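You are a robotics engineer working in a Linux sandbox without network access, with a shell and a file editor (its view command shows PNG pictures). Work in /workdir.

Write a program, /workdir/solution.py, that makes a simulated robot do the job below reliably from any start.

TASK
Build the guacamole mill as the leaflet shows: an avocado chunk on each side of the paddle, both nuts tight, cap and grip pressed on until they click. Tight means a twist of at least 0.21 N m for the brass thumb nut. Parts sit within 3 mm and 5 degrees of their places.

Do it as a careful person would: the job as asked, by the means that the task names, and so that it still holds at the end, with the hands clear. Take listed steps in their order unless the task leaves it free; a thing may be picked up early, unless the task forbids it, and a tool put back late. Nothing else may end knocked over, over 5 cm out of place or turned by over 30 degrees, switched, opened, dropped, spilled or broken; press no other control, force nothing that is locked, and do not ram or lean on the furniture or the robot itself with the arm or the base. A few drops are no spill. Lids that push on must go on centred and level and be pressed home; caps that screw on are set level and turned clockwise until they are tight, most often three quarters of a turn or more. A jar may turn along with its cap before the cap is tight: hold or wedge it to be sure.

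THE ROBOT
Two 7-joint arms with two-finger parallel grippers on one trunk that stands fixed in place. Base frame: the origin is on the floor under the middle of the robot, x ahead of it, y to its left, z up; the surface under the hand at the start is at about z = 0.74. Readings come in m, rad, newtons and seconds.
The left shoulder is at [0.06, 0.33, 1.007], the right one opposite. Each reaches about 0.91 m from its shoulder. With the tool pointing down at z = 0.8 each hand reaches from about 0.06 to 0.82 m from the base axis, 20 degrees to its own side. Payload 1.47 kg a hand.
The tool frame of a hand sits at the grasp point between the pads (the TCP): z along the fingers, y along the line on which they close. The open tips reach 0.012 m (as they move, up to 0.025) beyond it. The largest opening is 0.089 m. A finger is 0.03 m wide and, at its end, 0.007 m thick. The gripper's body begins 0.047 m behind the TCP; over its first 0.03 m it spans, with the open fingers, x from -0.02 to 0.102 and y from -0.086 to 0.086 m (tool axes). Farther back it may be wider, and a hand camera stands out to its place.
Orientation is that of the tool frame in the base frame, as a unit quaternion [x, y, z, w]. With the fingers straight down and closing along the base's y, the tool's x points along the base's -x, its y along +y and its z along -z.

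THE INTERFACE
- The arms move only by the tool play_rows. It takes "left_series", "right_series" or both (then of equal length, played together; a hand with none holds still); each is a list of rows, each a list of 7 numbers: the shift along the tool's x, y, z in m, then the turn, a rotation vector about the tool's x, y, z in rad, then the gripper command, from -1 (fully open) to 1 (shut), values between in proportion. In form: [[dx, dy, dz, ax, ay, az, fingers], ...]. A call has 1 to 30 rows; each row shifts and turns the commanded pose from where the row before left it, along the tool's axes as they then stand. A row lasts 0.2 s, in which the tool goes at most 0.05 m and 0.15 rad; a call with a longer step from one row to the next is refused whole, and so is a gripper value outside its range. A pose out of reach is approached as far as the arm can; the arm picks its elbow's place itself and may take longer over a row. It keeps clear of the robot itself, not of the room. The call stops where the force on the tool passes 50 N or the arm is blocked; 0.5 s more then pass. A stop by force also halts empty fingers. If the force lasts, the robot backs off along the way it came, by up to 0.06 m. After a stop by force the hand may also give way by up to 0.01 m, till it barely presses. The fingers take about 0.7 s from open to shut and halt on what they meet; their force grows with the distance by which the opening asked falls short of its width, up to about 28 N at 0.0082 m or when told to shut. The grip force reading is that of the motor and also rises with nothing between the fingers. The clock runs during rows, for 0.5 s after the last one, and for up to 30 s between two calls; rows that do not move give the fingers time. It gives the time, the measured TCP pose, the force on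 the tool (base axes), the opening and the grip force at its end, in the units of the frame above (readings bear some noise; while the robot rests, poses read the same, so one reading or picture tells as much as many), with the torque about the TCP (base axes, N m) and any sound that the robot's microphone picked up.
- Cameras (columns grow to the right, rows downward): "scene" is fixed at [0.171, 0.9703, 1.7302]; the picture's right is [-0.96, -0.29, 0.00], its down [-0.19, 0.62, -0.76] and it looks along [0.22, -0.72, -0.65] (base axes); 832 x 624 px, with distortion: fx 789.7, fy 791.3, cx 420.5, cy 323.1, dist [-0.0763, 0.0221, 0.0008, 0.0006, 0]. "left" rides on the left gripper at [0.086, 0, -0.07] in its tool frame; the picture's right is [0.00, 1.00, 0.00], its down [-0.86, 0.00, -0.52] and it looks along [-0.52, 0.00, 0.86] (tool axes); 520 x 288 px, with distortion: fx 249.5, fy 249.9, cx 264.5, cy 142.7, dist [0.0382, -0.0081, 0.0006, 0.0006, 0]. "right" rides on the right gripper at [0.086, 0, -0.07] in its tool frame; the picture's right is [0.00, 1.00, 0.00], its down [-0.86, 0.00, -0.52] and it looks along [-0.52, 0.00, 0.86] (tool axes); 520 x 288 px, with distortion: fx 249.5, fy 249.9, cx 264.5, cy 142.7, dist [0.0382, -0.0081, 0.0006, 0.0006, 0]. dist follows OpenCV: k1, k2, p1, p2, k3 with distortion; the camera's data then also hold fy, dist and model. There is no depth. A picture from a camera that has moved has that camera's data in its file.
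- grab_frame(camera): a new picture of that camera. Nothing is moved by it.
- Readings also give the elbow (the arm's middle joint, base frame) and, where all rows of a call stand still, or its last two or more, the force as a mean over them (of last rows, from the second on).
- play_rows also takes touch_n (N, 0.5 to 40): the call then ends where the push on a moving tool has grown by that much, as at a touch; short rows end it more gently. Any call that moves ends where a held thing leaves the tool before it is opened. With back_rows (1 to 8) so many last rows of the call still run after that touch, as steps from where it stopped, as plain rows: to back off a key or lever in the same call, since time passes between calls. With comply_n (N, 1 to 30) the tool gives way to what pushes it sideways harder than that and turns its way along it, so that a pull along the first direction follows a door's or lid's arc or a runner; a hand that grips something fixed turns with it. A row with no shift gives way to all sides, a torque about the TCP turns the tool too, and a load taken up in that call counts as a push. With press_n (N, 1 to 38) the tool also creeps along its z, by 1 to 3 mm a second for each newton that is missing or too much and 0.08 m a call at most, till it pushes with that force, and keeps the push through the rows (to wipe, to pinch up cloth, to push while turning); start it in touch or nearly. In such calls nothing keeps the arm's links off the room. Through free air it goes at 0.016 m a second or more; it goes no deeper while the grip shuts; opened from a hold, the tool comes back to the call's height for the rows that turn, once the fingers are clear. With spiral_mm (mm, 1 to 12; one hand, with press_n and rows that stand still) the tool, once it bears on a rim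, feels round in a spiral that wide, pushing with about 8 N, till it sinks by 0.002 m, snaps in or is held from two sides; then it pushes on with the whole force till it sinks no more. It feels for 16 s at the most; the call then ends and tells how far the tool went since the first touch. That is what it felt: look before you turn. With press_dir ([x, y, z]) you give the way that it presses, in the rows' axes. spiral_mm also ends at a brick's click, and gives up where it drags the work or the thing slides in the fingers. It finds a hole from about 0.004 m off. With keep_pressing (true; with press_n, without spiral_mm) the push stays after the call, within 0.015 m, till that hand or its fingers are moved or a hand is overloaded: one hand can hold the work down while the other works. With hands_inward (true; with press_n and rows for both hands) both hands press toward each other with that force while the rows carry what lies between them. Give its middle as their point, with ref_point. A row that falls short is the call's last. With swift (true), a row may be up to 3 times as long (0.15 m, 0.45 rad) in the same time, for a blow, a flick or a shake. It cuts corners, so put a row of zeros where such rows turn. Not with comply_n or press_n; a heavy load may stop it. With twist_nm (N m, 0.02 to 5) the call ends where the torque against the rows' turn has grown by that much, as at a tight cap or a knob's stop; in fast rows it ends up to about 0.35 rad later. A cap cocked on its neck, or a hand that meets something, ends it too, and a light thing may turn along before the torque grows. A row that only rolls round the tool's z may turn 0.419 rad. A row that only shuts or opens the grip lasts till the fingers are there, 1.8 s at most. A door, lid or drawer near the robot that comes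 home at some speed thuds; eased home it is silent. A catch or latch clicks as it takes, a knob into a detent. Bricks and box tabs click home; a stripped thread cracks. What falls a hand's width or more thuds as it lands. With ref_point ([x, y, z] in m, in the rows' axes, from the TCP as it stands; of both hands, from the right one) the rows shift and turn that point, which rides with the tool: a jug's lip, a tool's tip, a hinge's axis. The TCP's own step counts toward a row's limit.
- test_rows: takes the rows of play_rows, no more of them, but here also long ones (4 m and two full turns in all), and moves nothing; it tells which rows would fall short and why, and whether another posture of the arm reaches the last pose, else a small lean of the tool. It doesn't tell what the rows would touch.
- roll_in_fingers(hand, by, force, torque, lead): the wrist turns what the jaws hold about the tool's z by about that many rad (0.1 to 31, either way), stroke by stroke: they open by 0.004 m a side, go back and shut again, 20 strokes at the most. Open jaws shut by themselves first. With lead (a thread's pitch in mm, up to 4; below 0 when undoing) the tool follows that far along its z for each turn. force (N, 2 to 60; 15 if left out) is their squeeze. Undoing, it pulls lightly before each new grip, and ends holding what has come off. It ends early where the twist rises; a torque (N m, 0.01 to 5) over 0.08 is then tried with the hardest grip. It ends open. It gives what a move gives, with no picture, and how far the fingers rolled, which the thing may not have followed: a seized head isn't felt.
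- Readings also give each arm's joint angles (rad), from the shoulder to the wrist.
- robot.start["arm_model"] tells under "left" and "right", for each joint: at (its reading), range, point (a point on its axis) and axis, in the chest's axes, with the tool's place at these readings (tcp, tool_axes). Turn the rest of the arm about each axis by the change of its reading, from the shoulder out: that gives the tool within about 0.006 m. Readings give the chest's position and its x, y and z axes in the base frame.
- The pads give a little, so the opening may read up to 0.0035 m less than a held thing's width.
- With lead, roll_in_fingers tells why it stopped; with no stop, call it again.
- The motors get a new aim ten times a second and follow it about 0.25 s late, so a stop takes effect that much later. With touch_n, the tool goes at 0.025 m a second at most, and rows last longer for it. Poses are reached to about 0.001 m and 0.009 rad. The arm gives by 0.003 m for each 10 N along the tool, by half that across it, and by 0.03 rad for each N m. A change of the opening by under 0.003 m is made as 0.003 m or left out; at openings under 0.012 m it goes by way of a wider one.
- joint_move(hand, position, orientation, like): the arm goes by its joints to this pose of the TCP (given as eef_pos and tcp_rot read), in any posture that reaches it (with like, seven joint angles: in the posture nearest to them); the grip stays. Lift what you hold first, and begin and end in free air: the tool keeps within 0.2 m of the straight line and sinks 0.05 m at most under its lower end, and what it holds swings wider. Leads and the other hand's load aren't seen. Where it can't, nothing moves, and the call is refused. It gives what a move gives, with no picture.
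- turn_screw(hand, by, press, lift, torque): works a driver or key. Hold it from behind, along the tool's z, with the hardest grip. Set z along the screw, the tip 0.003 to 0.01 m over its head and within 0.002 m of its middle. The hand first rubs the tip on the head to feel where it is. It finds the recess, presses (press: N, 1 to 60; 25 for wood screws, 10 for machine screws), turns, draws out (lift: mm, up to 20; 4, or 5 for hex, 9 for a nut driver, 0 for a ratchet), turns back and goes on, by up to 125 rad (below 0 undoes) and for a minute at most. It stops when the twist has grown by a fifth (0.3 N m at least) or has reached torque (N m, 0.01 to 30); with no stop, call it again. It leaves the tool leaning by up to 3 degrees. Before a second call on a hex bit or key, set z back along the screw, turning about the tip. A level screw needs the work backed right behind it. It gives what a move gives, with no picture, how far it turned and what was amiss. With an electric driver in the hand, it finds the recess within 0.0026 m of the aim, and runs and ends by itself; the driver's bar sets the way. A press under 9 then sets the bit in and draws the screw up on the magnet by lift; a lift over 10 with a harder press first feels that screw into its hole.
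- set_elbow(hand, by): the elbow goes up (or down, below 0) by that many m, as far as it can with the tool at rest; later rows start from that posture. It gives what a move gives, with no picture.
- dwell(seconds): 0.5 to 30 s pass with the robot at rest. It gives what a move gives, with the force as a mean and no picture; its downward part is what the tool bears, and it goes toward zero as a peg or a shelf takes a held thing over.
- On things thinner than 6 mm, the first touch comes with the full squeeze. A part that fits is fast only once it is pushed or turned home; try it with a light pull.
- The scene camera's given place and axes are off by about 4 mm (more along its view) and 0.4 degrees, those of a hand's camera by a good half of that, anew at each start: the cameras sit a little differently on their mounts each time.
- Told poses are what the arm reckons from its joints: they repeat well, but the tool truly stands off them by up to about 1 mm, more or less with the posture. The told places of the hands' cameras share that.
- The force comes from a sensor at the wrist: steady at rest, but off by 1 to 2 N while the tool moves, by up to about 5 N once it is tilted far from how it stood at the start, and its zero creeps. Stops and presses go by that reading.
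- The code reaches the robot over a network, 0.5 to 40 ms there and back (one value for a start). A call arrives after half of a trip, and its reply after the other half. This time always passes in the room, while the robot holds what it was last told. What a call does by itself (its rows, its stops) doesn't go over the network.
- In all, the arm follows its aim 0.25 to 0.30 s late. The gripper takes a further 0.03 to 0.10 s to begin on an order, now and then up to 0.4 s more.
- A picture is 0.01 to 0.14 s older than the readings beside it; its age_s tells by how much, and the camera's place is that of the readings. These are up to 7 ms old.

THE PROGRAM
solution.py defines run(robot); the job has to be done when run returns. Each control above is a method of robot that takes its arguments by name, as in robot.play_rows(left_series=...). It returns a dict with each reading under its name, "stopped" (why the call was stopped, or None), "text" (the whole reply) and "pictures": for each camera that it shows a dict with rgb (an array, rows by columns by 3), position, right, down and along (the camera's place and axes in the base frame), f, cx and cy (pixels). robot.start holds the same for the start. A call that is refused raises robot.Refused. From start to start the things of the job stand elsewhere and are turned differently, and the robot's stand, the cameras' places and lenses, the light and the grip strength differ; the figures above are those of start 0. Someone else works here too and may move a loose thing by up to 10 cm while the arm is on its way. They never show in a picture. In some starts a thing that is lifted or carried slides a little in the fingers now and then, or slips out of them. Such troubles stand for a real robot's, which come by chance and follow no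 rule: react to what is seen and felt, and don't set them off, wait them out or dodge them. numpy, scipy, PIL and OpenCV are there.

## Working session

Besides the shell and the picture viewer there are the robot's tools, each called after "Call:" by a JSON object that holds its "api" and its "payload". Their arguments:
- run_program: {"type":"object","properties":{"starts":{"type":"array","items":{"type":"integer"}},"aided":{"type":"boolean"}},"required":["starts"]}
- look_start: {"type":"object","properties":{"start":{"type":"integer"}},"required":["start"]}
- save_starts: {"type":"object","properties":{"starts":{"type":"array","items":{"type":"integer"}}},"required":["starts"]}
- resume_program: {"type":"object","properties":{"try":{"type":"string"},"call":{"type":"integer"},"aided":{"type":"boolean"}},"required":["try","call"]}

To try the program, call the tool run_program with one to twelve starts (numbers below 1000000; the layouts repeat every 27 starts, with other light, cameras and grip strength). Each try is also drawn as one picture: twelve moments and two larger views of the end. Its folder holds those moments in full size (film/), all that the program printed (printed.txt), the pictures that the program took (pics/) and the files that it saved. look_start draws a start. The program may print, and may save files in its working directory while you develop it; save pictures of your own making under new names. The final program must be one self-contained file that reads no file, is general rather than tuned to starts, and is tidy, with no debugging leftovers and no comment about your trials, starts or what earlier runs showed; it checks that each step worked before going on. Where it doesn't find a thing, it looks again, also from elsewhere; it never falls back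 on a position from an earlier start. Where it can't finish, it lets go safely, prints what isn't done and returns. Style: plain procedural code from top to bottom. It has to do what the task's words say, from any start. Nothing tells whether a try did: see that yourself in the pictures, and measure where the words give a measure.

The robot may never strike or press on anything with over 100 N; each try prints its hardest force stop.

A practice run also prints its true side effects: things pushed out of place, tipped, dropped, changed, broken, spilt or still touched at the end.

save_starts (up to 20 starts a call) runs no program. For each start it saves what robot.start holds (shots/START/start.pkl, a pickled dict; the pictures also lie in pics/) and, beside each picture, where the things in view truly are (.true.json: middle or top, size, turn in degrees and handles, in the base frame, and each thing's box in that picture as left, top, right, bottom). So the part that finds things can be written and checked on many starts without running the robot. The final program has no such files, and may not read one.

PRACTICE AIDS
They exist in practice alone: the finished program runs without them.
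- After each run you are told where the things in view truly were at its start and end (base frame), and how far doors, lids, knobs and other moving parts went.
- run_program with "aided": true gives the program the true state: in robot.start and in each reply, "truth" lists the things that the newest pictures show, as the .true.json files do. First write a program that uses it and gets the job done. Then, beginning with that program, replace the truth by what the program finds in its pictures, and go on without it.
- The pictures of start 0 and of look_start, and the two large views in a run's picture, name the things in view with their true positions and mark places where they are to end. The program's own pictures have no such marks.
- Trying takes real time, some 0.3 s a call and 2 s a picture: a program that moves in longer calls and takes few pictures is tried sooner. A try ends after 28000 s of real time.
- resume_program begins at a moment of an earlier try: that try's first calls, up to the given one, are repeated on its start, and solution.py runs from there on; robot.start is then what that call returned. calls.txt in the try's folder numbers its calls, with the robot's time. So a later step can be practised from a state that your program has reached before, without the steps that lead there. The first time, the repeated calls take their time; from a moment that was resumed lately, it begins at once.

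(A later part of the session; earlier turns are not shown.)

```bash
cd /workdir; cat dev/60_routes.py dev/62_survey.py dev/64_grips.py
```

```text
# ---------------------------------------------------------------- finding room for the hand

PARKED = {'right': frame([0.26, -0.35, 1.14], pointing_down(0)), 'left': frame([0.26, 0.56, 1.14], pointing_down(0.8))}
# The pegs and the paddle's socket on the board, and a fence before the things at the table's far left.
FIXTURES = np.vstack([*[lathe((4, 0), (4, 13), x=x, y=y) for x in (-5, 55) for y in (-330, -390)],
                      lathe((11, 0), (11, 16), x=-85, y=-345), slab(500, 1, 0, 100, y=545, spacing=12)])
# How to look at a spot, in order of choice: the camera's dip in degrees, and how much farther off it stays.
STEEP = ((90, 0), (90, 0.04), (78, 0), (90, 0.08), (78, 0.06), (90, 0.13), (64, 0), (64, 0.08))
SLANTING = ((55, 0), (62, 0), (55, 0.04), (62, 0.05), (55, 0.09), (62, 0.1))
AHEAD = np.radians([0, -15, 15, -30, 30, -50, 50, -90, 90])
# The room round the mill into which someone may push it while a hand is on its way.
MILL_YARD = slab(300, 380, 0, 199, corner=75, spacing=20)
COLUMNS = [lathe((70, 700), (70, 1000), x=x / MM, y=y / MM)[::3] for x, y in SHOULDERS.values()]


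def hand_boxes(opening):
    """The hand as boxes (low corner, high corner) in the tool's axes; the first four are its pads."""
    half, tip = opening / 2 / MM, tip_reach(opening) / MM
    finger = np.array([[[-15, half, tip - 11], [15, half + 7.5, tip]], [[-16, half, tip - 45], [16, half + 13.5, tip - 11]],
                       [[-13, half, tip - 55], [13, half + 24, tip - 45]], [[-13, half, tip - 66], [13, half + 38, tip - 55]],
                       [[-8, half + 10, -85], [8, 52 + 0.76 * half, tip - 63]]])
    fingers = np.stack([finger, np.sort(finger * [1, -1, 1], axis=1)], 1).reshape(-1, 2, 3)
    return MM * np.concatenate([fingers, [
        [[-24, -53, -70], [24, 53, -47]], [[-31, -53, -110], [31, 53, -70]], [[-40, -55, -230], [40, 55, -110]],
        [[-58, -18, -120], [-30, 18, -77]], [[73, -14, -100], [111, 14, -63]],
        [[55, -7, -112], [80, 7, -85]], [[30, -7, -130], [55, 7, -100]]]])


def box_corners(boxes):
    return np.stack([boxes[:, pick, [0, 1, 2]] for pick in np.ndindex(2, 2, 2)], 1).reshape(-1, 3)


def gap_to(points, pose, boxes):
    """The least distance from some points to boxes that ride on a pose, up to 5 cm."""
    local = apply(inverse(pose), points).astype(np.float32)
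    local = local[((local > boxes[:, 0].min(0) - 0.05) & (local < boxes[:, 1].max(0) + 0.05)).all(1)]
    gaps = [np.maximum(np.maximum(low - local, local - high), 0) for low, high in boxes.astype(np.float32)]
    return np.sqrt(min((gap * gap).sum(1).min(initial=0.0025) for gap in gaps))


def to_wall(points):
    return apply(inverse(STATE['bench']), points)[..., 1] - WALL


def headroom(poses, boxes):
    """For each pose, the least distance of boxes that ride on it from the bench, and from the wall less a margin."""
    points = box_corners(boxes) @ poses[:, :3, :3].transpose(0, 2, 1) + poses[:, None, :3, 3]
    return np.minimum(points[..., 2] - ground(points), to_wall(points) - 0.008).min(1)


def bulk_of(part):
    """The points of a part that the hand keeps clear of; a spacer on its side may be rolled away a little."""
    points = body_of(part)
    if 'spacer' in part['kind'] and lean_of(part['pose']) > 80:
        aside = unit(np.cross(part['pose'][:3, 2], Z))
        points -= 0.3 * np.outer((points - middle_of(part)) @ aside, aside)
    return points


def obstacles(*but):
    """Points on all that stands on the bench, but for some parts."""
    rim = slab(*(BOARD_HIGH - BOARD_LOW) / MM, 0, 0)[::2] + [*(BOARD_LOW + BOARD_HIGH) / 2, 0]
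    rim = rim[np.isclose(rim[:, :2], BOARD_LOW).any(1) | np.isclose(rim[:, :2], BOARD_HIGH).any(1)]
    points = np.vstack([apply(STATE['bench'], np.vstack([FIXTURES, rim])), *STATE['cradles'].values(), *COLUMNS,
                        *[bulk_of(part) for part in STATE['parts'] if not any(part is other for other in but)]])
    return points[np.unique(np.round(points / 0.003) @ [1e6, 1e3, 1], return_index=True)[1]]


def arm_gaps(hand, angles, points):
    """For rows of joint angles: the least distance of forearm and wrist from some points and from the wall."""
    joints = arm_frames(hand, angles)[1]
    balls = np.stack([joints[:, 3], (joints[:, 3] + joints[:, 4]) / 2, joints[:, 4], joints[:, 6]], 1)
    radii = np.array([0.1, 0.095, 0.095, 0.06])
    return (np.minimum(cKDTree(points).query(balls, distance_upper_bound=0.16)[0], to_wall(balls)) - radii).min(1)


def judge(hand, poses, openings, points, rise, least=1.5 * MM):
    """What each tool pose costs, coming down on it from above: infinite if it is out of reach or has no room."""
    poses, costs, shapes = np.array(poses), np.full(len(poses), np.inf), [hand_boxes(opening) for opening in openings]
    roomy = np.min([headroom(poses, boxes) for boxes in shapes], 0) > least
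    if not roomy.any():
        return costs
    angles, good = postures(hand, poses)
    above, good_above = postures(hand, [shifted(pose, Z * rise) for pose in poses], angles)
    good &= good_above & (np.abs(above - angles).max(1) < 0.5 + 3 * rise) & (arm_gaps(hand, angles, points) > 0.005)
    for index in np.flatnonzero(good & roomy):
        gap, height = min(0.05, to_wall(apply(poses[index], box_corners(shapes[0]))).min() / 2 - 0.007), 0.0
        while gap > least and height < rise + 0.004:
            here = gap_to(points, shifted(poses[index], Z * height), shapes[0])
            gap, height = min(gap, here + height / 20 * (here > least)), height + max(here, 0.004)
        if gap > least:
            wrist, stretched = np.abs(angles[index, 4:]), above[index, 3] < 0.72
            costs[index] = 4 * np.exp(-gap / 0.005) + 0.3 * wrist[0] + 0.1 * wrist[2] ** 2 + 2 * (wrist[2] > 2.85) + 3 * stretched
    return costs


def route_is_clear(hand, stations, points, margin):
    """Whether the hand and its load stay clear while the joints go evenly from each posture to the next."""
    path = np.vstack([np.linspace(a, b, int(np.abs(b - a).max() / (0.012 + 2 * margin)) + 2)
                      for a, b in zip(stations, stations[1:])])
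    poses = arm_frames(hand, path)[0]
    shapes = [(np.eye(4), hand_boxes(float(reading(hand, 'width'))))]
    if STATE['held']:
        body = KINDS[STATE['held']['part']['kind']]['body']
        strips = np.array_split(body[body[:, 1].argsort()], 8)
        shapes.append((STATE['held']['pose'], np.array([[strip.min(0), strip.max(0)] for strip in strips])))
    return (all(headroom(poses @ place, boxes).min() > margin for place, boxes in shapes)
            and all(gap_to(points, pose @ place, boxes) > margin for pose in poses[np.argsort(poses[:, 2, 3])] for place, boxes in shapes)
            and arm_gaps(hand, path, points).min() > -0.01)


def stations_over(hand, pose, angles, points, margin):
    """The clear poses at and straight over a pose that the arm reaches from its posture there, each with its posture."""
    poses = [shifted(pose, Z * rise) for rise in np.arange(11) * 0.025]
    above, good = postures(hand, poses, angles)
    above[0], good[0] = angles, True
    return [station for station, within in zip(zip(poses, above), np.cumprod(good))
            if within and route_is_clear(hand, [station[1]] * 2, points, margin)]


def find_route(hand, goal, points, margin, detour):
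    """The lowest clear route from straight over the tool to straight over a pose, as poses with postures, or None."""
    start, ways = STATE['aim'][hand], [[]]
    if detour:
        passes = [frame([x, y * (1 if hand == 'left' else -1), 1.14], pose[:3, :3])
                  for pose in (goal, start) for x, y in ((0.5, 0.15), (0.4, 0.3))]
        ways += [[(pose, angles)] for pose, angles, good in zip(passes, *postures(hand, passes)) if good]
    ladders = [stations_over(hand, start, reading(hand, 'joint angles'), points, margin),
               stations_over(hand, goal, postures(hand, [goal])[0][0], points, margin)]
    rungs = {tuple(sum(pose[2, 3] < height for pose, _ in ladder[:-1]) for ladder in ladders)
             for height in np.arange(0.75, 1.3, 0.025)} if all(ladders) else ()
    routes = [[ladders[0][up], *way, ladders[1][down]] for way in ways for up, down in sorted(rungs)]
    return next((route for route in routes if route_is_clear(hand, [angles for _, angles in route], points, margin)), None)


def travel(hand, goal):
    """Takes the tool to a pose: straight up, across by the joints, straight down; near the mill, from high up and slowly."""
    other = HANDS[hand == 'right']
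    if np.linalg.norm(STATE['aim'][other][:3, 3] - PARKED[other][:3, 3]) > 0.01 and goal is not PARKED[hand]:
        travel(other, PARKED[other])
    points, yard = obstacles(*[STATE['held']['part']] if STATE['held'] else []), apply(placed('base')[0]['pose'], MILL_YARD)
    near_mill = not route_is_clear(hand, postures(hand, [goal] * 2)[0], yard, 0.03)
    route = near_mill and find_route(hand, goal, np.vstack([points, yard]), 0.014, False)
    for margin, detour in ((0.02, False), (0.01, False), (0.02, True), (0.007, True), (0.003, True)):
        route = route or find_route(hand, goal, points, margin, detour)
    if not route:
        raise Setback(f'no clear route for the {hand} hand')
    if route[0][0][2, 3] > STATE['aim'][hand][2, 3]:
        go(hand, route[0][0], stride=0.03)
    for pose, angles in route[1:]:
        swing_to(hand, pose, angles)
    if route[-1][0][2, 3] > goal[2, 3]:
        go(hand, goal, **{'stride': 0.005, 'touch_n': 8} if near_mill else {'stride': 0.03})


def hands_for(spot):
    """The hands that may work at a spot, the handier one first."""
    return ('left', 'right') if spot[1] > STATE['bench'][1, 3] + 0.12 else ('right', 'left')[:1 + (spot[1] > -0.2)]


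def view_of(spot, distance, headings=None, hand=None, vantages=STEEP):
    """Takes a picture of a spot from the handiest place, with the camera toward one of some headings, the first if it can."""
    points, choices = obstacles(), np.arange(12) * np.pi / 6 if headings is None else headings
    for hand in [hand] if hand else hands_for(spot):
        for dip, further in vantages:
            axes = [pointing_down(angle, np.radians(dip - 90) + CAMERA_DIP) for angle in choices]
            poses = [frame(spot - tool @ apply(CAMERA_MOUNT, Z * (distance + further)), tool) for tool in axes]
            costs = judge(hand, poses, [float(reading(hand, 'width'))], points, 0.02, least=0.022)
            costs += 0 if headings is None else 2 * np.abs(wrap(headings - headings[0], np.pi))
            if np.isfinite(costs.min()):
                travel(hand, poses[costs.argmin()])
                return look(hand)
    raise Setback('there is no place to look from')


# ---------------------------------------------------------------- looking over the bench

# Places for the camera over the bench, in the axes of the mill's base: hand, x, y and heading.
LOOKOUTS = (('right', -0.13, -0.05, 1.57), ('right', -0.02, -0.2, 1.57), ('right', -0.13, -0.3, -1.57),
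            ('right', 0.03, -0.36, -1.57), ('left', -0.13, 0.36, 1.57), ('left', -0.07, 0.2, -1.57))
SURE, SEEN = 0.45, 0.3


def overhead(place, heading):
    """The tool's pose with its camera at a place and looking straight down."""
    axes = pointing_down(heading, CAMERA_DIP)
    return frame(place - axes @ CAMERA_MOUNT[:3, 3], axes)


def find_base():
    """Raises the hands, finds the mill's base and returns the pictures taken."""
    pictures = STATE['robot'].start['pictures']
    views = [make_view(hand, pictures[hand], FULL_OPENING, STATE['mount'][hand]) for hand in HANDS]
    for hand in HANDS:
        if STATE['aim'][hand][2, 3] < 1.07:
            lift(hand, 1.08 - STATE['aim'][hand][2, 3], stride=0.025)
    swing_to('left', PARKED['left'], postures('left', [PARKED['left']])[0][0])
    for place in ([0.5, -0.08, 1.22], [0.45, -0.25, 1.22], [0.45, 0.08, 1.22]):
        goal = overhead(place, np.pi / 2)
        swing_to('right', goal, postures('right', [goal])[0][0])
        views.append(look('right'))
        for part in sort_out(sightings('base', views) + sightings('deck', views), []):
            if part['kind'] == 'base' and part['score'] > 0.5:
                part.update(pose=part['pose'] @ frame(axes=turn(Z * np.pi * (part['pose'][0, 0] < 0))), placed=True)
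                STATE['parts'], STATE['bench'] = [part], part['pose']
                return views[2:]
    raise Setback('the base of the mill is not to be seen')


def find_leaflet(views):
    """Finds the leaflet behind the mill, so that the hands keep clear of it."""
    def pose_of(x, y, heading):
        return STATE['bench'] @ frame([x, y, TABLE_TOP - BOARD_TOP], turn(Z * heading))

    best = np.array([0.17, 0.0, 0.0])
    for scale in (4, 2, 2, 1):
        for step in np.diag([0.007, 0.012, 0.03]) * scale:
            best = max((best + k * step for k in range(-2, 3)), key=lambda at: cover('leaflet', pose_of(*at), views))
    pose = fit('leaflet', pose_of(*best), views, (8, 8, 0.1), (0.1, 0.1, 3))[0]
    STATE['parts'].append({'kind': 'leaflet', 'pose': pose, 'score': 1.0, 'placed': True})


def loose(kind=None):
    held = STATE['held'] and STATE['held']['part']
    return [part for part in STATE['parts'] if not part['placed'] and part is not held and kind in (None, part['kind'])]


def placed(kind):
    return [part for part in STATE['parts'] if part['placed'] and part['kind'] == kind]


def notice(views, afresh=None):
    """Brings the loose parts up to date with new pictures; looks anew for those in doubt, and for one kind."""
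    for view in views:
        view.pop('clear', None)
    parts = loose()
    for part in parts:
        points = body_of(part)[::5]
        seen = [view for view in views if sample(clear_pixels(view), project(view, points)[None]).mean() > 0.6
                and unit(view['eye'][:3, 3] - points[0])[2] > 0.5]
        if seen:
            pose, part['score'] = settle(part['kind'], part['pose'], seen, 3, (5, 3, 2))
            part['pose'] = pose if part['score'] > SURE else part['pose']
    others = [part for part in STATE['parts'] if not any(part is one for one in parts)]
    for kind, traits in KINDS.items():
        known = sum(part['kind'] == kind and part['score'] > SURE for part in STATE['parts'])
        if known < traits['count'] or kind == afresh:
            parts += sightings(kind, views)
    STATE['parts'] = others + sort_out(parts, others)


def survey(shift=(0, 0)):
    """Takes pictures of the whole bench from above."""
    views = []
    for hand, x, y, heading in LOOKOUTS:
        goal = overhead(apply(STATE['bench'], [x + shift[0], y + shift[1], 0.39]), heading)
        if postures(hand, [goal])[1][0]:
            travel(hand, goal)
            set_opening(hand, FULL_OPENING)
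            views.append(look(hand))
    return views


def take_stock():
    """Finds the base, the leaflet and the parts, and with their help the true mounts of the cameras."""
    views = find_base() + survey()
    find_leaflet(views)
    notice(views)
    marks = [part for part in STATE['parts']
             if part['score'] > 0.6 and lean_of(part['pose']) < 2 and part['kind'] not in ('leaflet', 'crank')]
    for hand in HANDS:
        own = [view for view in views if view['hand'] == hand]
        STATE['mount'][hand] = calibrate(own, marks) if own else STATE['mount'][hand]
    for part in loose() + placed('base'):
        part['pose'] = settle(part['kind'], part['pose'], views, 2, (3, 2))[0]


# ---------------------------------------------------------------- choosing a grip

def pinch(point, width, bite, pitch=0, aside=0, spin=0, roll=0, cost=0.0):
    """A way to hold a part: the pads close on a point of it, so far within their tips and aside (mm, degrees)."""
    axes = turn(Z * np.radians(spin)) @ turn(X * np.radians(roll)) @ pointing_down(0, np.radians(pitch))
    place = np.multiply(point, MM) - axes @ [aside * MM, 0, tip_reach(width * MM) - bite * MM]
    return {'pose': frame(place, axes), 'width': width * MM, 'cost': cost}


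def from_above(point, width, depth, pitches=(0, -15, 15), spins=(0,), roll=0):
    """Pinches from above, in which the pads reach so deep under a point at the top of the part."""
    return [pinch(np.subtract(point, Z * (depth - 15 * abs(np.sin(np.radians(pitch))))), width, 0, pitch, 0, spin, roll,
                  cost=abs(pitch) / 10) for pitch in pitches for spin in spins]


def across(height, width, depth, pitches, cost=0):
    """Pinches for a turned part that lies on its side, in which a corner of the pads reaches so deep past its axis."""
    return [pinch((np.sign(pitch) * depth, 0, height), width, 0, pitch, 15 * np.sign(pitch * (90 - abs(pitch))),
                  cost=cost + abs(abs(pitch) - 45) / 25 + 7 / depth) for pitch in pitches]


def tube_grips(length, width):
    return (from_above((0, 0, length), width, 20) + across(length - 16, width, 7.5, (-45, 45, -60, 60, -30, 30, -75, 75))
            + across(8, width, 6, (-70, 70), cost=3))


GRIPS = {
    'long spacer': tube_grips(75, 20),
    'short spacer': tube_grips(60, 20),
    'bowl': [grip for side in (-1, 1) for grip in from_above((0, side * 58, 56), 6, 15, roll=-15 * side)],
    'deck': from_above((63.5, 0, 12), 17, 16, spins=(-90, 90)),
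    'hopper': [grip for side in (-1, 1) for grip in from_above((0, side * 59, 66), 5, 17, roll=-12 * side)],
    'sieve': from_above((0, 0, 19), 22, 13),
    'paddle': from_above((0, 0, 106), 10, 30, (0,), range(0, 180, 15)) + from_above((0, 0, 106), 10, 25, (-15, 15), (0, 90)),
    'chunk': [pinch((x, 0, 19), 42, 4.5, pitch * side, 0, 90 + 90 * side)
              for x, pitch in ((-7, 13), (-7, 11), (-3, 8), (0, 4)) for side in (1, -1)],
    'bridge': from_above((0, 0, 14), 30, 11, spins=(90,)),
    'nut': from_above((0, 0, 14), 29, 11, (0,)),
    'crank': from_above((0, -24, 12), 24, 9.5, spins=(-90, 90)),
    'cap': from_above((0, 0, 18), 19, 14) + across(10, 19, 6.5, (-45, 45, -60, 60)),
    'grip': from_above((0, 0, 35), 26, 20) + across(22, 26, 9.5, (-45, 45, -60, 60, -30, 30)),
}
# Further grips that serve only to set a part down where it is easier to take.
ROUGH_GRIPS = {
    'long spacer': [grip for height in (37, 60) for depth in (7.5, 3) for grip in across(height, 20, depth, (-90, 90))],
    'short spacer': [grip for depth in (7.5, 3) for grip in across(30, 20, depth, (-90, 90))],
    'bridge': [grip for y in (-55, 55) for grip in from_above((0, y, 14), 30, 11, (0,), (-90, 90))]
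    + [pinch((0, y, z), 30, 0, pitch, 0, 90, cost=4) for y, z, pitch in ((-90, 6, 50), (-97, 3, 36), (-100, 2, 30))],
    'chunk': from_above((-5, 0, 29), 42, 20, (0, -15, 15, -30, 30), (0, 180)),
    'nut': [pinch((0, 0, 9.5), 29, bite, pitch, aside, cost=4 / bite + abs(aside) / 10 + abs(pitch) / 60)
            for bite in (2.5, 5) for pitch in (0, 20, -20, 40, -40, 60, -60, 90, -90) for aside in (-9, 0, 9)]
    + [pinch((0, 0, 12), 29, 0, pitch, 15 * np.sign(pitch), cost=4) for pitch in (120, -120, 130, -130)],
    'cap': across(8, 19, 6.5, (-90, 90)),
    'grip': across(22, 26, 9.5, (-90, 90)),
}


def symmetries(kind, flips=False):
    """The turns that leave a kind of part looking the same."""
    traits = KINDS[kind]
    turns = [frame(axes=turn(Z * 2 * np.pi * k / traits['turns'])) for k in range(traits['turns'])]
    over = frame(Z * traits['height'], turn(X * np.pi))
    return turns + [over @ one for one in turns if flips and traits['flips']]


def release_opening(width):
    """How far the fingers open to let go of a part; a wide part leaves little room."""
    return width + (0.008 if width < 0.04 else 0.004)


def best_seat(hand, kind, grip, seats, points, limit=np.inf):
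    """For a part held in a grip: the cost, the part's pose and the tool's pose at the handiest of some seats."""
    best = (limit, None, None)
    for seat in sorted(seats, key=lambda seat: seat['cost']):
        if seat['cost'] < best[0]:
            poses = [seat['pose'] @ one @ grip['pose'] for one in symmetries(kind)]
            costs = judge(hand, poses, [release_opening(grip['width']), grip['width']], points, seat['rise']) + seat['cost']
            if costs.min() < best[0]:
                best = (costs.min(), seat, poses[costs.argmin()])
    return best


def plan_pick(part, grips, seats, *without):
    """The handiest way to take a part to one of some seats, if some other parts were not there, or None."""
    kind, plans = part['kind'], []
    points, others = obstacles(*without), obstacles(part, *without)
    stands = [part['pose'] @ one for one in symmetries(kind, flips=True)]
    for rank, hand in enumerate(hands_for(middle_of(part))):
        for grip in sorted(grips, key=lambda grip: grip['cost']):
            least = min([plan['cost'] for plan in plans], default=np.inf) - grip['cost'] - rank
            at_seat = None
            options = [stand for stand in stands if (stand @ grip['pose'])[2, 2] < -0.45]
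            for spare in (0.022, 0.012, 0.006) if options and least > 0 else ():
                costs = judge(hand, [stand @ grip['pose'] for stand in options],
                              [grip['width'] + spare, grip['width']], points, HOVER)
                costs += [2 * ((stand @ grip['pose'])[2, 0] < -0.4) for stand in options]
                if costs.min() < least:
                    at_seat = best_seat(hand, kind, grip, seats, others, least)[0] if at_seat is None else at_seat
                    cost = costs.min() + at_seat
                    if cost < least:
                        least = cost
                        plans.append({'cost': cost + grip['cost'] + rank, 'hand': hand, 'grip': grip, 'seats': seats,
                                      'stand': options[costs.argmin()], 'opening': grip['width'] + spare})
    return min(plans, key=lambda plan: plan['cost'], default=None)
```

```bash
cd /workdir; cat dev/66_seats.py; sed -n 1,270p dev/70_steps.py
```

```text
# ---------------------------------------------------------------- the places in the mill

RODS_AT = [(0, -92), (0, 92)]
# For each kind, in the leaflet's order: the part that shows where it goes, its spots on that part, its height there,
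# and the heights above its place at which it may catch on the way down, each with the play that it has (all in mm).
PLACES = {
    'long spacer': ('base', RODS_AT, 22, {177: 0.8}),
    'bowl': ('base', [(0, 0)], 22, {5: 1.2}),
    'deck': ('base', [(0, 0)], 97, {102: 0.8}),
    'hopper': ('deck', [(0, 0)], -6, {18: 1.2}),
    'sieve': ('hopper', [(0, 0)], 3.5, {15: 1.2}),
    'paddle': ('sieve', [(0, 0)], 3.5, {16: 0.8}),
    'chunk': ('paddle', [(28, 0), (-28, 0)], 0, {}),
    'short spacer': ('deck', RODS_AT, 12, {90: 0.8}),
    'bridge': ('paddle', [(0, 0)], 71, {57: 2, 47: 1.2, 35.5: 0.7, 31: 0.8}),
    'nut': ('bridge', RODS_AT, 14, {16: 0.8}),
    'crank': ('paddle', [(0, 0)], 106, {22: 0.9, 12: 0.7}),
    'cap': ('crank', [(0, 0)], 12, {10: 0.8}),
    'grip': ('crank', [(0, -62)], 12, {20: 0.8}),
}
ON_RODS = ('long spacer', 'deck', 'short spacer', 'bridge')
# For parts that fit only when rightly turned: how far from their middle a turn takes up their play.
LEVERS = {'deck': ROD_Y, 'bridge': ROD_Y, 'crank': 0.016}
PECKS = 45
# The heights over their places under which parts have found their way in, to be let go, turned or pressed (mm).
LOW_ENOUGH = {'bowl': 2.2, 'nut': 11, 'cap': 4, 'grip': 6}
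THREAD, TIGHT = 1.25 * MM, 0.3
# The crank hangs a little on the shaft's key, and turns on it by so much to either side (rad).
CRANK_SAG, CRANK_PLAY = 0.06, 0.05
SOFT_SQUEEZE = 2 * MM
HOVER, SQUEEZE_OPENING = 0.06, 0.058
# The room that the mill takes up as it grows.
MILL = np.vstack([slab(150, 230, 0, 109, spacing=12), lathe((64, 109), (64, 157)), slab(30, 220, 109, 199, spacing=12)])


def places(kind):
    """The poses of a kind of part in the finished mill."""
    guide, spots, z, _ = PLACES[kind]
    pose = placed(guide)[0]['pose']
    pointer = placed({'chunk': 'paddle', 'crank': 'paddle', 'nut': 'bridge'}.get(kind, 'deck')) or placed('base')
    level = turn(Z * wrap(heading_of(pointer[0]['pose']), np.pi))
    axes = pose[:3, :3] if guide == 'crank' else level
    if kind == 'chunk':
        pose = shifted(pose, (placed('deck')[0]['pose'] - pose)[:3, 3] * [0.5, 0.5, 0])
    return [frame(pose[:3, 3] + axes @ [x * MM, y * MM, z * MM], axes if kind == 'grip' else level @ turn(Z * np.pi * (x < 0)))
            for x, y in spots]


def free_seats(kind, but=None):
    """Where a part may be let go: at a place that no other has taken, or, where it can slide home, some way above it."""
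    seats = []
    for index, pose in enumerate(places(kind)):
        if not any(part['place'] == index and part is not but for part in placed(kind)):
            for short in (0, 0.02, 0.04, 0.06) if 'spacer' in kind else (0.002, 0.005, 0.009, 0.016, 0.025) if kind == 'chunk' else (0,):
                catches = {height * MM - short: room * MM for height, room in PLACES[kind][3].items()}
                rise = max([0.016 if kind == 'nut' else 0.04 - short, *catches]) + 0.018
                seats.append({'place': index, 'pose': shifted(pose, Z * short), 'short': short, 'catches': catches,
                              'rise': rise, 'cost': short * (5 if catches else 300)})
    return seats


def serving_hands():
    """The hands that reach over the middle of the mill."""
    over = frame(apply(placed('base')[0]['pose'], Z * 0.26), pointing_down(0))
    return [hand for hand in HANDS if postures(hand, [over])[1][0]] or HANDS


def pick_cost(hand, kind, pose, points):
    """What it would cost to take a part with a pose in a grip that brings it to its place, or stands a nut up."""
    lying = lean_of(pose) > 45
    grips = across(9.5, 29, 3, (45, -45)) if kind == 'nut' and lying else GRIPS[kind][:6]
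    turns = symmetries(kind, flips=True)[::2 if KINDS[kind]['turns'] > 2 and not lying else 1]
    tools = [pose @ one @ grip['pose'] for grip in grips for one in turns]
    tools, width = [tool for tool in tools if tool[2, 2] < -0.45], GRIPS[kind][0]['width']
    return judge(hand, tools, [width + 0.012, width], points, HOVER).min() if tools else np.inf


def spare_seats(part):
    """Free spots on the bench where a part may be set down, upright or else on its side, and be taken again with ease."""
    kind, found = part['kind'], []
    others = np.vstack([obstacles(part), apply(placed('base')[0]['pose'], MILL)])
    taken = cKDTree(np.vstack([others[others[:, 2] > BOARD_TOP + 2 * MM], body_of(part)])[:, :2])
    spots = apply(STATE['bench'], np.stack(np.meshgrid(np.arange(-0.21, 0.24, 0.01), np.arange(-0.5, 0.51, 0.01), [0]), -1))
    spots = spots.reshape(-1, 3)
    hands = serving_hands()
    reach = np.min([np.linalg.norm(spots[:, :2] - SHOULDERS[hand], axis=1) for hand in hands], 0)
    spots = spots[(reach > 0.26) & (reach < 0.66) & (taken.query(spots[:, :2])[0] > 0.03)]
    for lean in (0, 90) if lean_of(part['pose']) > 70 else (0,):
        for heading in np.arange(4 if lean else max(1, 4 // KINDS[kind]['turns'])) * np.pi / 2:
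            shape = resting(kind, np.zeros(3), heading, lean, 0)
            plan = np.unique(np.round(apply(shape, KINDS[kind]['body'])[:, :2] / 0.008), axis=0) * 0.008
            points = spots[:, None] + np.c_[plan, np.zeros(len(plan))]
            room, beyond = taken.query(points[..., :2], distance_upper_bound=0.1)[0].min(1), off_board(points)
            costs = np.linalg.norm(spots - middle_of(part), axis=1) + 6 * np.exp(-room / 0.03)
            to_edges = apply(inverse(STATE['bench']), points)[..., :2].min(1) - [TABLE_EDGE + 0.025, WALL + 0.06]
            costs[(room < 0.016) | (beyond.max(1) > -0.006) & (beyond.min(1) < 0.015) | (to_edges.min(1) < 0)] = np.inf
            for _ in range(6):
                spot, cost = spots[costs.argmin()], costs.min()
                costs[np.linalg.norm(spots - spot, axis=1) < 0.06] = np.inf
                pose = shifted(shape, [*spot[:2], ground(spot)])
                hand = min(hands, key=lambda hand: np.linalg.norm(spot[:2] - SHOULDERS[hand]))
                cost += pick_cost(hand, kind, pose, others) + lean / (8 if kind == 'nut' else 30) if np.isfinite(cost) else 0
                found += [(cost, pose)] if np.isfinite(cost) else []
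    return [{'pose': shifted(pose, Z * short), 'short': short, 'catches': {}, 'rise': HOVER, 'cost': cost + 100 * short}
            for cost, pose in sorted(found, key=lambda pair: pair[0])[:12]
            for short in ((0, 0.005, 0.009, 0.012) if kind in ('nut', 'bridge') else (0,))]


def plan_aside(part, *without):
    return plan_pick(part, GRIPS[part['kind']] + ROUGH_GRIPS.get(part['kind'], []), spare_seats(part), *without)


def first_to_move(part, plan_for):
    """The loose neighbour of a part without which there would be a plan for it, or None."""
    near = cKDTree(body_of(part))
    gaps = [(near.query(body_of(other))[0].min(), other) for other in loose() if other is not part]
    for gap, other in sorted(gaps, key=lambda pair: pair[0])[:3]:
        if gap < 0.07 and plan_for(other) and plan_aside(other):
            return other
    return None


def in_the_way(part):
    """Which part to set aside, if there is no way to bring a part straight to its place: a neighbour or the part itself."""
    seats = free_seats(part['kind'])
    return (first_to_move(part, lambda other: plan_pick(part, GRIPS[part['kind']], seats, other))
            or plan_aside(part) and part or first_to_move(part, lambda other: plan_aside(part, other)))


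def under_deck():
    """The loose parts that could not be taken from under the deck's edge."""
    deck = cKDTree(apply(places('deck')[0], DECK)[:, :2])
    return [part for part in loose() if part['kind'] != 'deck' and deck.query(body_of(part)[:, :2])[0].min() < 0.042]


# ---------------------------------------------------------------- taking a part

def seen_at(kind, spot, views):
    """The loose part of a kind that some new pictures show at a spot, or None."""
    notice(views, afresh=kind)
    log('close look', kind, [(round(p['score'], 2), middle_of(p), round(lean_of(p['pose']))) for p in loose(kind)])
    seen = [part for part in loose(kind) if part['score'] > SURE and np.linalg.norm(middle_of(part) - spot) < 0.025]
    return max(seen, key=lambda part: part['score'], default=None)


def find_hole(part, views):
    """Turns a lying cap or grip end for end if the last picture shows its hole at the other end than was thought."""
    kind, view, height = part['kind'], views[-1], KINDS[part['kind']]['height']
    top_shows = (view['eye'][:3, 3] - middle_of(part)) @ part['pose'][:3, 2] > 0
    radius, contrast = {'cap': (0.0045, 0.55), 'grip': (0.0075, 0.78)}[kind]
    face = np.vstack([circle(share * radius, height * top_shows) for share in (0.2, 0.45, 0.75, 1)])
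    dark, bright = np.percentile(sample(view['image'].mean(2), project(view, apply(part['pose'], face))[None]), [10, 75])
    log('hole', kind, 'top shows', top_shows, round(dark / bright, 2), round(bright))
    if (dark < contrast * bright) == top_shows:
        part['pose'] = settle(kind, part['pose'] @ frame(Z * height, turn(X * np.pi)), views, 3, (5, 3, 2))[0]


def close_look(part):
    """Looks from close by at where a loose part was; returns it as it lies now, or None, and the pictures.

    A picture from above does not tell which way round a nut or a lying cap or grip is, so these get a second one."""
    kind, spot = part['kind'], middle_of(part)
    size = np.ptp(KINDS[kind]['body'], axis=0).max()
    views = [view_of(spot, 0.18 + size / 2, AHEAD if size > 0.2 else None)]
    part = seen_at(kind, spot, views)
    if part and (kind == 'nut' or kind in ('cap', 'grip') and lean_of(part['pose']) > 45):
        turns = np.radians(np.arange(90, 450, 30) if kind == 'nut' else np.add.outer([0, -15, 15, -30, 30], [0, 180]).ravel())
        views.append(view_of(middle_of(part), 0.18, np.arctan2(*part['pose'][1::-1, 2]) + turns, vantages=SLANTING))
        part = seen_at(kind, spot, views)
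        if part and kind != 'nut':
            find_hole(part, views)
    return part, views


def find(kind, choice=0):
    """Finds a loose part of a kind, if need be by looking over the whole bench again; returns it and some pictures."""
    for shift in (None, (0, 0), (0.06, 0.07), (-0.04, -0.08)):
        if shift:
            notice(survey(shift), afresh=kind)
        for _ in range(3):
            known = sorted([part for part in loose(kind) if part['score'] > SURE], key=lambda part: lean_of(part['pose']))
            part, views = close_look(known[choice % len(known)]) if known else (None, [])
            if part:
                return part, views
    raise Setback(f'no {kind} is to be seen')


def hover_over(part, plan, views):
    """Brings the open hand over a part and looks whether it is still there; returns its pose for the grip."""
    hand, grip, kind = plan['hand'], plan['grip'], part['kind']
    travel(hand, shifted(plan['stand'] @ grip['pose'], Z * HOVER))
    set_opening(hand, plan['opening'])
    if part['placed']:
        return plan['stand']
    view = look(hand)
    guesses = [part['pose']]
    if CRADLED[0] in KINDS[kind]['rests']:
        guesses = [shifted(part['pose'], Z * (level - part['pose'][2, 3])) for _, level in KINDS[kind]['rests']]
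    pose = max((settle(kind, guess, [view, *views], 2, (6, 3, 2)) for guess in guesses), key=lambda fitted: fitted[1])[0]
    share = fit(kind, pose, [view], (1, 1, 1), (0.3, 0.3, 1), reaches=(4, 3))[1]
    log('hover', kind, round(share, 2), pose[:3, 3] - part['pose'][:3, 3], round(lean_of(pose)))
    if share < 0.3:
        raise Setback(f'the {kind} is no longer where it was')
    spin = swing(plan['stand'][:3, 2], pose[:3, 2] * np.sign(pose[:3, 2] @ plan['stand'][:3, 2]))
    stand = pose @ inverse(part['pose']) @ plan['stand']
    part['pose'] = pose
    return frame(stand[:3, 3], spin @ plan['stand'][:3, :3]) if KINDS[kind]['turns'] > 2 else stand


def held_pose():
    held = STATE['held']
    return shifted(tool_pose(held['hand']) @ held['pose'], Z * held['higher'])


def tool_for(pose):
    """The tool's pose at which the held part has a pose."""
    return shifted(pose, -Z * STATE['held']['higher']) @ inverse(STATE['held']['pose'])


def check_hold(resting_still=False):
    """Finds in a picture how the held part sits in the fingers, where it may have slid or swung.

    While the part still rests on the bench, this also tells how much higher it is than camera and arm make it out."""
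    held = STATE['held']
    view, kind = look(held['hand']), held['part']['kind']
    tool = view['tool']
    pads = apply(tool, Z * (tip_reach(held['width']) - 0.007))
    axes = np.c_[unit(np.cross(tool[:3, 1], Z)), tool[:3, 1], unit(np.cross(np.cross(tool[:3, 1], Z), tool[:3, 1]))]
    roll = 4 if kind in ('bowl', 'hopper') else 0.4
    doubts = [((0.3, 0.3, 1.3), (roll, 0.5, 0.4), (5, 3, 2))] if resting_still else [
        ((0.3, 0.2, 0.6), (roll, 1, 0.4), (5, 3, 2)), ((1, 0.3, 4), (roll, 5, 0.6), (16, 10, 6, 3, 2))]
    fits = [fit(kind, tool @ held['pose'], [view], shift, tip, axes, pads, reaches) for shift, tip, reaches in doubts]
    for pose, share in fits:
        change = inverse(tool @ held['pose']) @ pose
        log('in hand', round(share, 2), (tool @ held['pose'])[:3, :3] @ change[:3, 3] @ axes, np.degrees(turn_of(pose @ inverse(tool @ held['pose'])) @ axes))
    pose, share = fits[-1] if fits[-1][1] > fits[0][1] + 0.08 else fits[0]
    if kind == 'crank':
        pose = fit('keyhole', pose, [view], (1, 1, 0.01), (0.01, 0.01, 0.01), reaches=(4, 3, 2))[0]
    if resting_still:
        held['higher'] = (tool @ held['pose'] - pose)[2, 3]
    held['pose'] = inverse(tool) @ pose
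    return share


def seize(part, plan, views=()):
    """Goes down on a part and closes the fingers on it."""
    hand, grip, kind = plan['hand'], plan['grip'], part['kind']
    stand = hover_over(part, plan, views)
    goal, STATE['grip'] = stand @ grip['pose'], grip
    go(hand, shifted(goal, Z * min(0.045, STATE['aim'][hand][2, 3] - goal[2, 3])), stride=0.01)
    stopped = move(hand, shifted(goal, Z * 0.02), stride=0.004, touch_n=4) or move(hand, goal, stride=0.003, touch_n=4)
    if stopped and tool_pose(hand)[2, 3] > goal[2, 3] + 2 * MM:
        raise Setback(f'the fingers met something on their way to the {kind}')
    set_opening(hand, grip['width'] - SOFT_SQUEEZE if kind == 'chunk' else 0)
    width = float(reading(hand, 'width'))
    if abs(width - grip['width']) > 4.5 * MM or width < 0.7 * MM:
        set_opening(hand, plan['opening'])
        raise Setback(f'the fingers did not close on the {kind} as they should')
    miss = inverse(tool_pose(hand)) @ goal
    origin = {'pose': stand, 'short': 0, 'catches': {}, 'rise': HOVER, **({'place': part['place']} if part['placed'] else {})}
    STATE['held'] = {'hand': hand, 'part': part, 'width': grip['width'], 'from': origin, 'seat': origin, 'higher': 0.0,
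                     'pose': frame(miss[:3, 3] * [1, 0, 1], turn(turn_of(miss) * Y)) @ inverse(grip['pose'])}
    if CRADLED[0] in KINDS[kind]['rests'] and BOARD_TOP + 6 * MM < stand[2, 3] < BOARD_TOP + 12 * MM:
        STATE['cradles'][kind] = body_of(part)[KINDS[kind]['body'][:, 2] < 7 * MM]
    part['placed'] = False


def take(part, plan, views=()):
    """Seizes a part and lifts it."""
    seize(part, plan, views)
    check_hold(resting_still=True)
    lift(plan['hand'], 0.012, stride=0.004)
    lift(plan['hand'], HOVER - 0.012)


def is_held():
    """Whether the fingers still bear on what they took."""
    hand, width = STATE['held']['hand'], STATE['held']['width']
    return reading(hand, 'width') > max(width - 6 * MM, 0.5 * MM) and reading(hand, 'gripper_force') > 0.4


def check_still_held():
    if not is_held():
        raise Setback(f"the {STATE['held']['part']['kind']} has left the fingers")


# ---------------------------------------------------------------- setting a part down

def carry_to(seats):
    """Carries the held part to over the handiest of some seats; returns the seat with the part's pose in it."""
    held = STATE['held']
    hand, kind = held['hand'], held['part']['kind']
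    for _ in range(3):
        grip = {'pose': inverse(held['pose']), 'width': held['width']}
        _, seat, tool = best_seat(hand, kind, grip, seats, obstacles(held['part']))
        if seat is None:
            raise Setback(f'there is no room to set the {kind} down as it is held')
        goal = tool @ held['pose']
        travel(hand, shifted(tool, Z * seat['rise']))
        held['seat'] = {**seat, 'pose': goal}
        check_still_held()
        if check_hold() < 0.25:
            raise Setback(f'the {kind} does not sit in the fingers as it should')
        if np.linalg.norm(turn_of(grip['pose'] @ held['pose'])) < 0.06:
            return held['seat']
    raise Setback(f'the {kind} keeps shifting in the fingers')


def height_over(seat):
    return held_pose()[2, 3] - seat['pose'][2, 3]


def sink(seat, end, touch):
    """Lowers the held part straight to a height over its seat, slowly where it may catch; returns whether it met something."""
    hand, height, rows = STATE['held']['hand'], height_over(seat), []
    down, goal = -STATE['aim'][hand][2, :3], shifted(STATE['aim'][hand], Z * (end - height))
    while height > end + 1e-4:
        near = any(-4 * MM < height - catch < 6 * MM for catch in [*seat['catches'], 0])
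        step = min(1.3 * MM if near else 4 * MM, height - end)
        rows.append([*(down * step).tolist(), 0, 0, 0, STATE['fingers'][hand]])
        height -= step
    stopped = play(hand, rows, touch_n=touch)
    note_aim(hand, goal, stopped)
    return bool(stopped)


def push_on_part():
    """The force on the held part, beyond what the tool bore with it in free air."""
    return reading(STATE['held']['hand'], 'ft_force') - STATE['held']['weight']


def peck_in(seat, play_room, lever):
    """Taps the held part down at the likeliest spots not yet tried, till it goes in; its seat then lies there.

    With a lever, the distance from the part's middle at which it has to fit, its turn is searched too."""
    hand, start, pose = STATE['held']['hand'], STATE['aim'][STATE['held']['hand']], held_pose()
    axes = np.c_[np.cross(unit(start[:3, 1] * [1, 1, 0]), Z), unit(start[:3, 1] * [1, 1, 0]), Z]
    across_hole, turned = np.linspace(-4.5, 4.5, 31) * MM, np.linspace(-1.6, 1.6, 9) * MM if lever else [0]
    spots = np.stack(np.meshgrid(across_hole, across_hole, turned), -1).reshape(-1, 3)
    odds = np.exp(-np.linalg.norm(spots / MM / [1.1, 0.75, 0.45], axis=1))
    for _ in range(PECKS):
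        spot = spots[odds.argmax()]
        above = nudged(start, pose[:3, 3], axes, [*spot[:2], 2 * MM, 0, 0, spot[2] / (lever or 1)])
        raised = shifted(STATE['aim'][hand], Z * (above[2, 3] - STATE['aim'][hand][2, 3]))
        go(hand, raised, above, above, shifted(above, -Z * 5.5 * MM), stride=0.003)
        check_still_held()
        moved = held_pose()[:3, 3] - pose[:3, 3]
        reached = np.r_[moved @ axes[:, :2], turn_of(held_pose() @ inverse(pose))[2] * lever]
        log('peck', spot * 1000, reached * 1000, round(moved[2] * 1000, 1), push_on_part())
        if push_on_part()[2] < 2.5 or moved[2] < -2.7 * MM:
            seat['pose'] = shifted(seat['pose'], (held_pose() - seat['pose'])[:3, 3] * [1, 1, 0])
            return
        for centre, share in ((reached, 0.8), (spot, 0.3)):
            odds *= 1 - share * np.exp(-(np.linalg.norm(spots - centre, axis=1) / play_room) ** 4)
    raise Setback(f"the {STATE['held']['part']['kind']} does not find its way in")


def wiggle_down(depth):
    """Lowers the held part in small circles, past a ledge or a tight spot."""
    hand = STATE['held']['hand']
    ways = [[1.3 * MM * np.cos(row * np.pi / 4), 1.3 * MM * np.sin(row * np.pi / 4), -depth * row / 16] for row in range(16)]
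    move(hand, *[shifted(STATE['aim'][hand], way) for way in [*ways, -Z * depth]], touch_n=12)


def slide_down(seat, end, enough):
    """Lowers the held part toward a height over its seat till it is low enough, and works it in where it catches.

    Returns whether it has come to bear on something."""
    kind, lowest, stalls = STATE['held']['part']['kind'], np.inf, 0
    last_catch = min(seat['catches'], default=-np.inf)
    while stalls < (4 if seat['catches'] else 1):
        on_rods = kind in ON_RODS and height_over(seat) < last_catch - 3 * MM
        touched = sink(seat, end, touch=2.5 if kind == 'chunk' else 9 if on_rods else 4)
        height = height_over(seat)
        log('height', round(height, 4), held_pose()[:2, 3] - seat['pose'][:2, 3], touched)
        check_still_held()
        if height < enough:
            return touched
        stalls, lowest = (stalls + 1) * (height > lowest - 1.5 * MM), min(lowest, height)
        catch = min(seat['catches'], key=lambda catch: abs(height - catch), default=np.inf)
        if stalls and abs(height - catch) < 3.5 * MM:
            peck_in(seat, seat['catches'][catch], LEVERS.get(kind, 0) * (catch == last_catch))
        elif stalls and seat['catches']:
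            wiggle_down(min(height - end, 0.006))
    raise Setback(f'the {kind} does not go into its place')


def line_up(seat, height):
    """Lowers the held part to a height over its seat in short steps, and takes up what the arm strays from its aim."""
    hand = STATE['held']['hand']
    for rest in (0.004, 0.002, 0):
        go(hand, shifted(seat['pose'], Z * (height + rest)) @ inverse(held_pose()) @ STATE['aim'][hand], stride=0.002)
        log('line', held_pose()[:3, 3] - seat['pose'][:3, 3], np.degrees(turn_of(held_pose() @ inverse(seat['pose']))))


def is_on_rod():
    """Whether something holds the spacer in the fingers from the side."""
    hand, along = STATE['held']['hand'], placed('base')[0]['pose'][:3, 1]
    start = STATE['aim'][hand]
    for way in (2, -2, 3.5, -3.5):
        if np.linalg.norm(push_on_part()[:2]) > 1.3:
            break
        go(hand, shifted(start, along * way * MM), stride=0.002)
```

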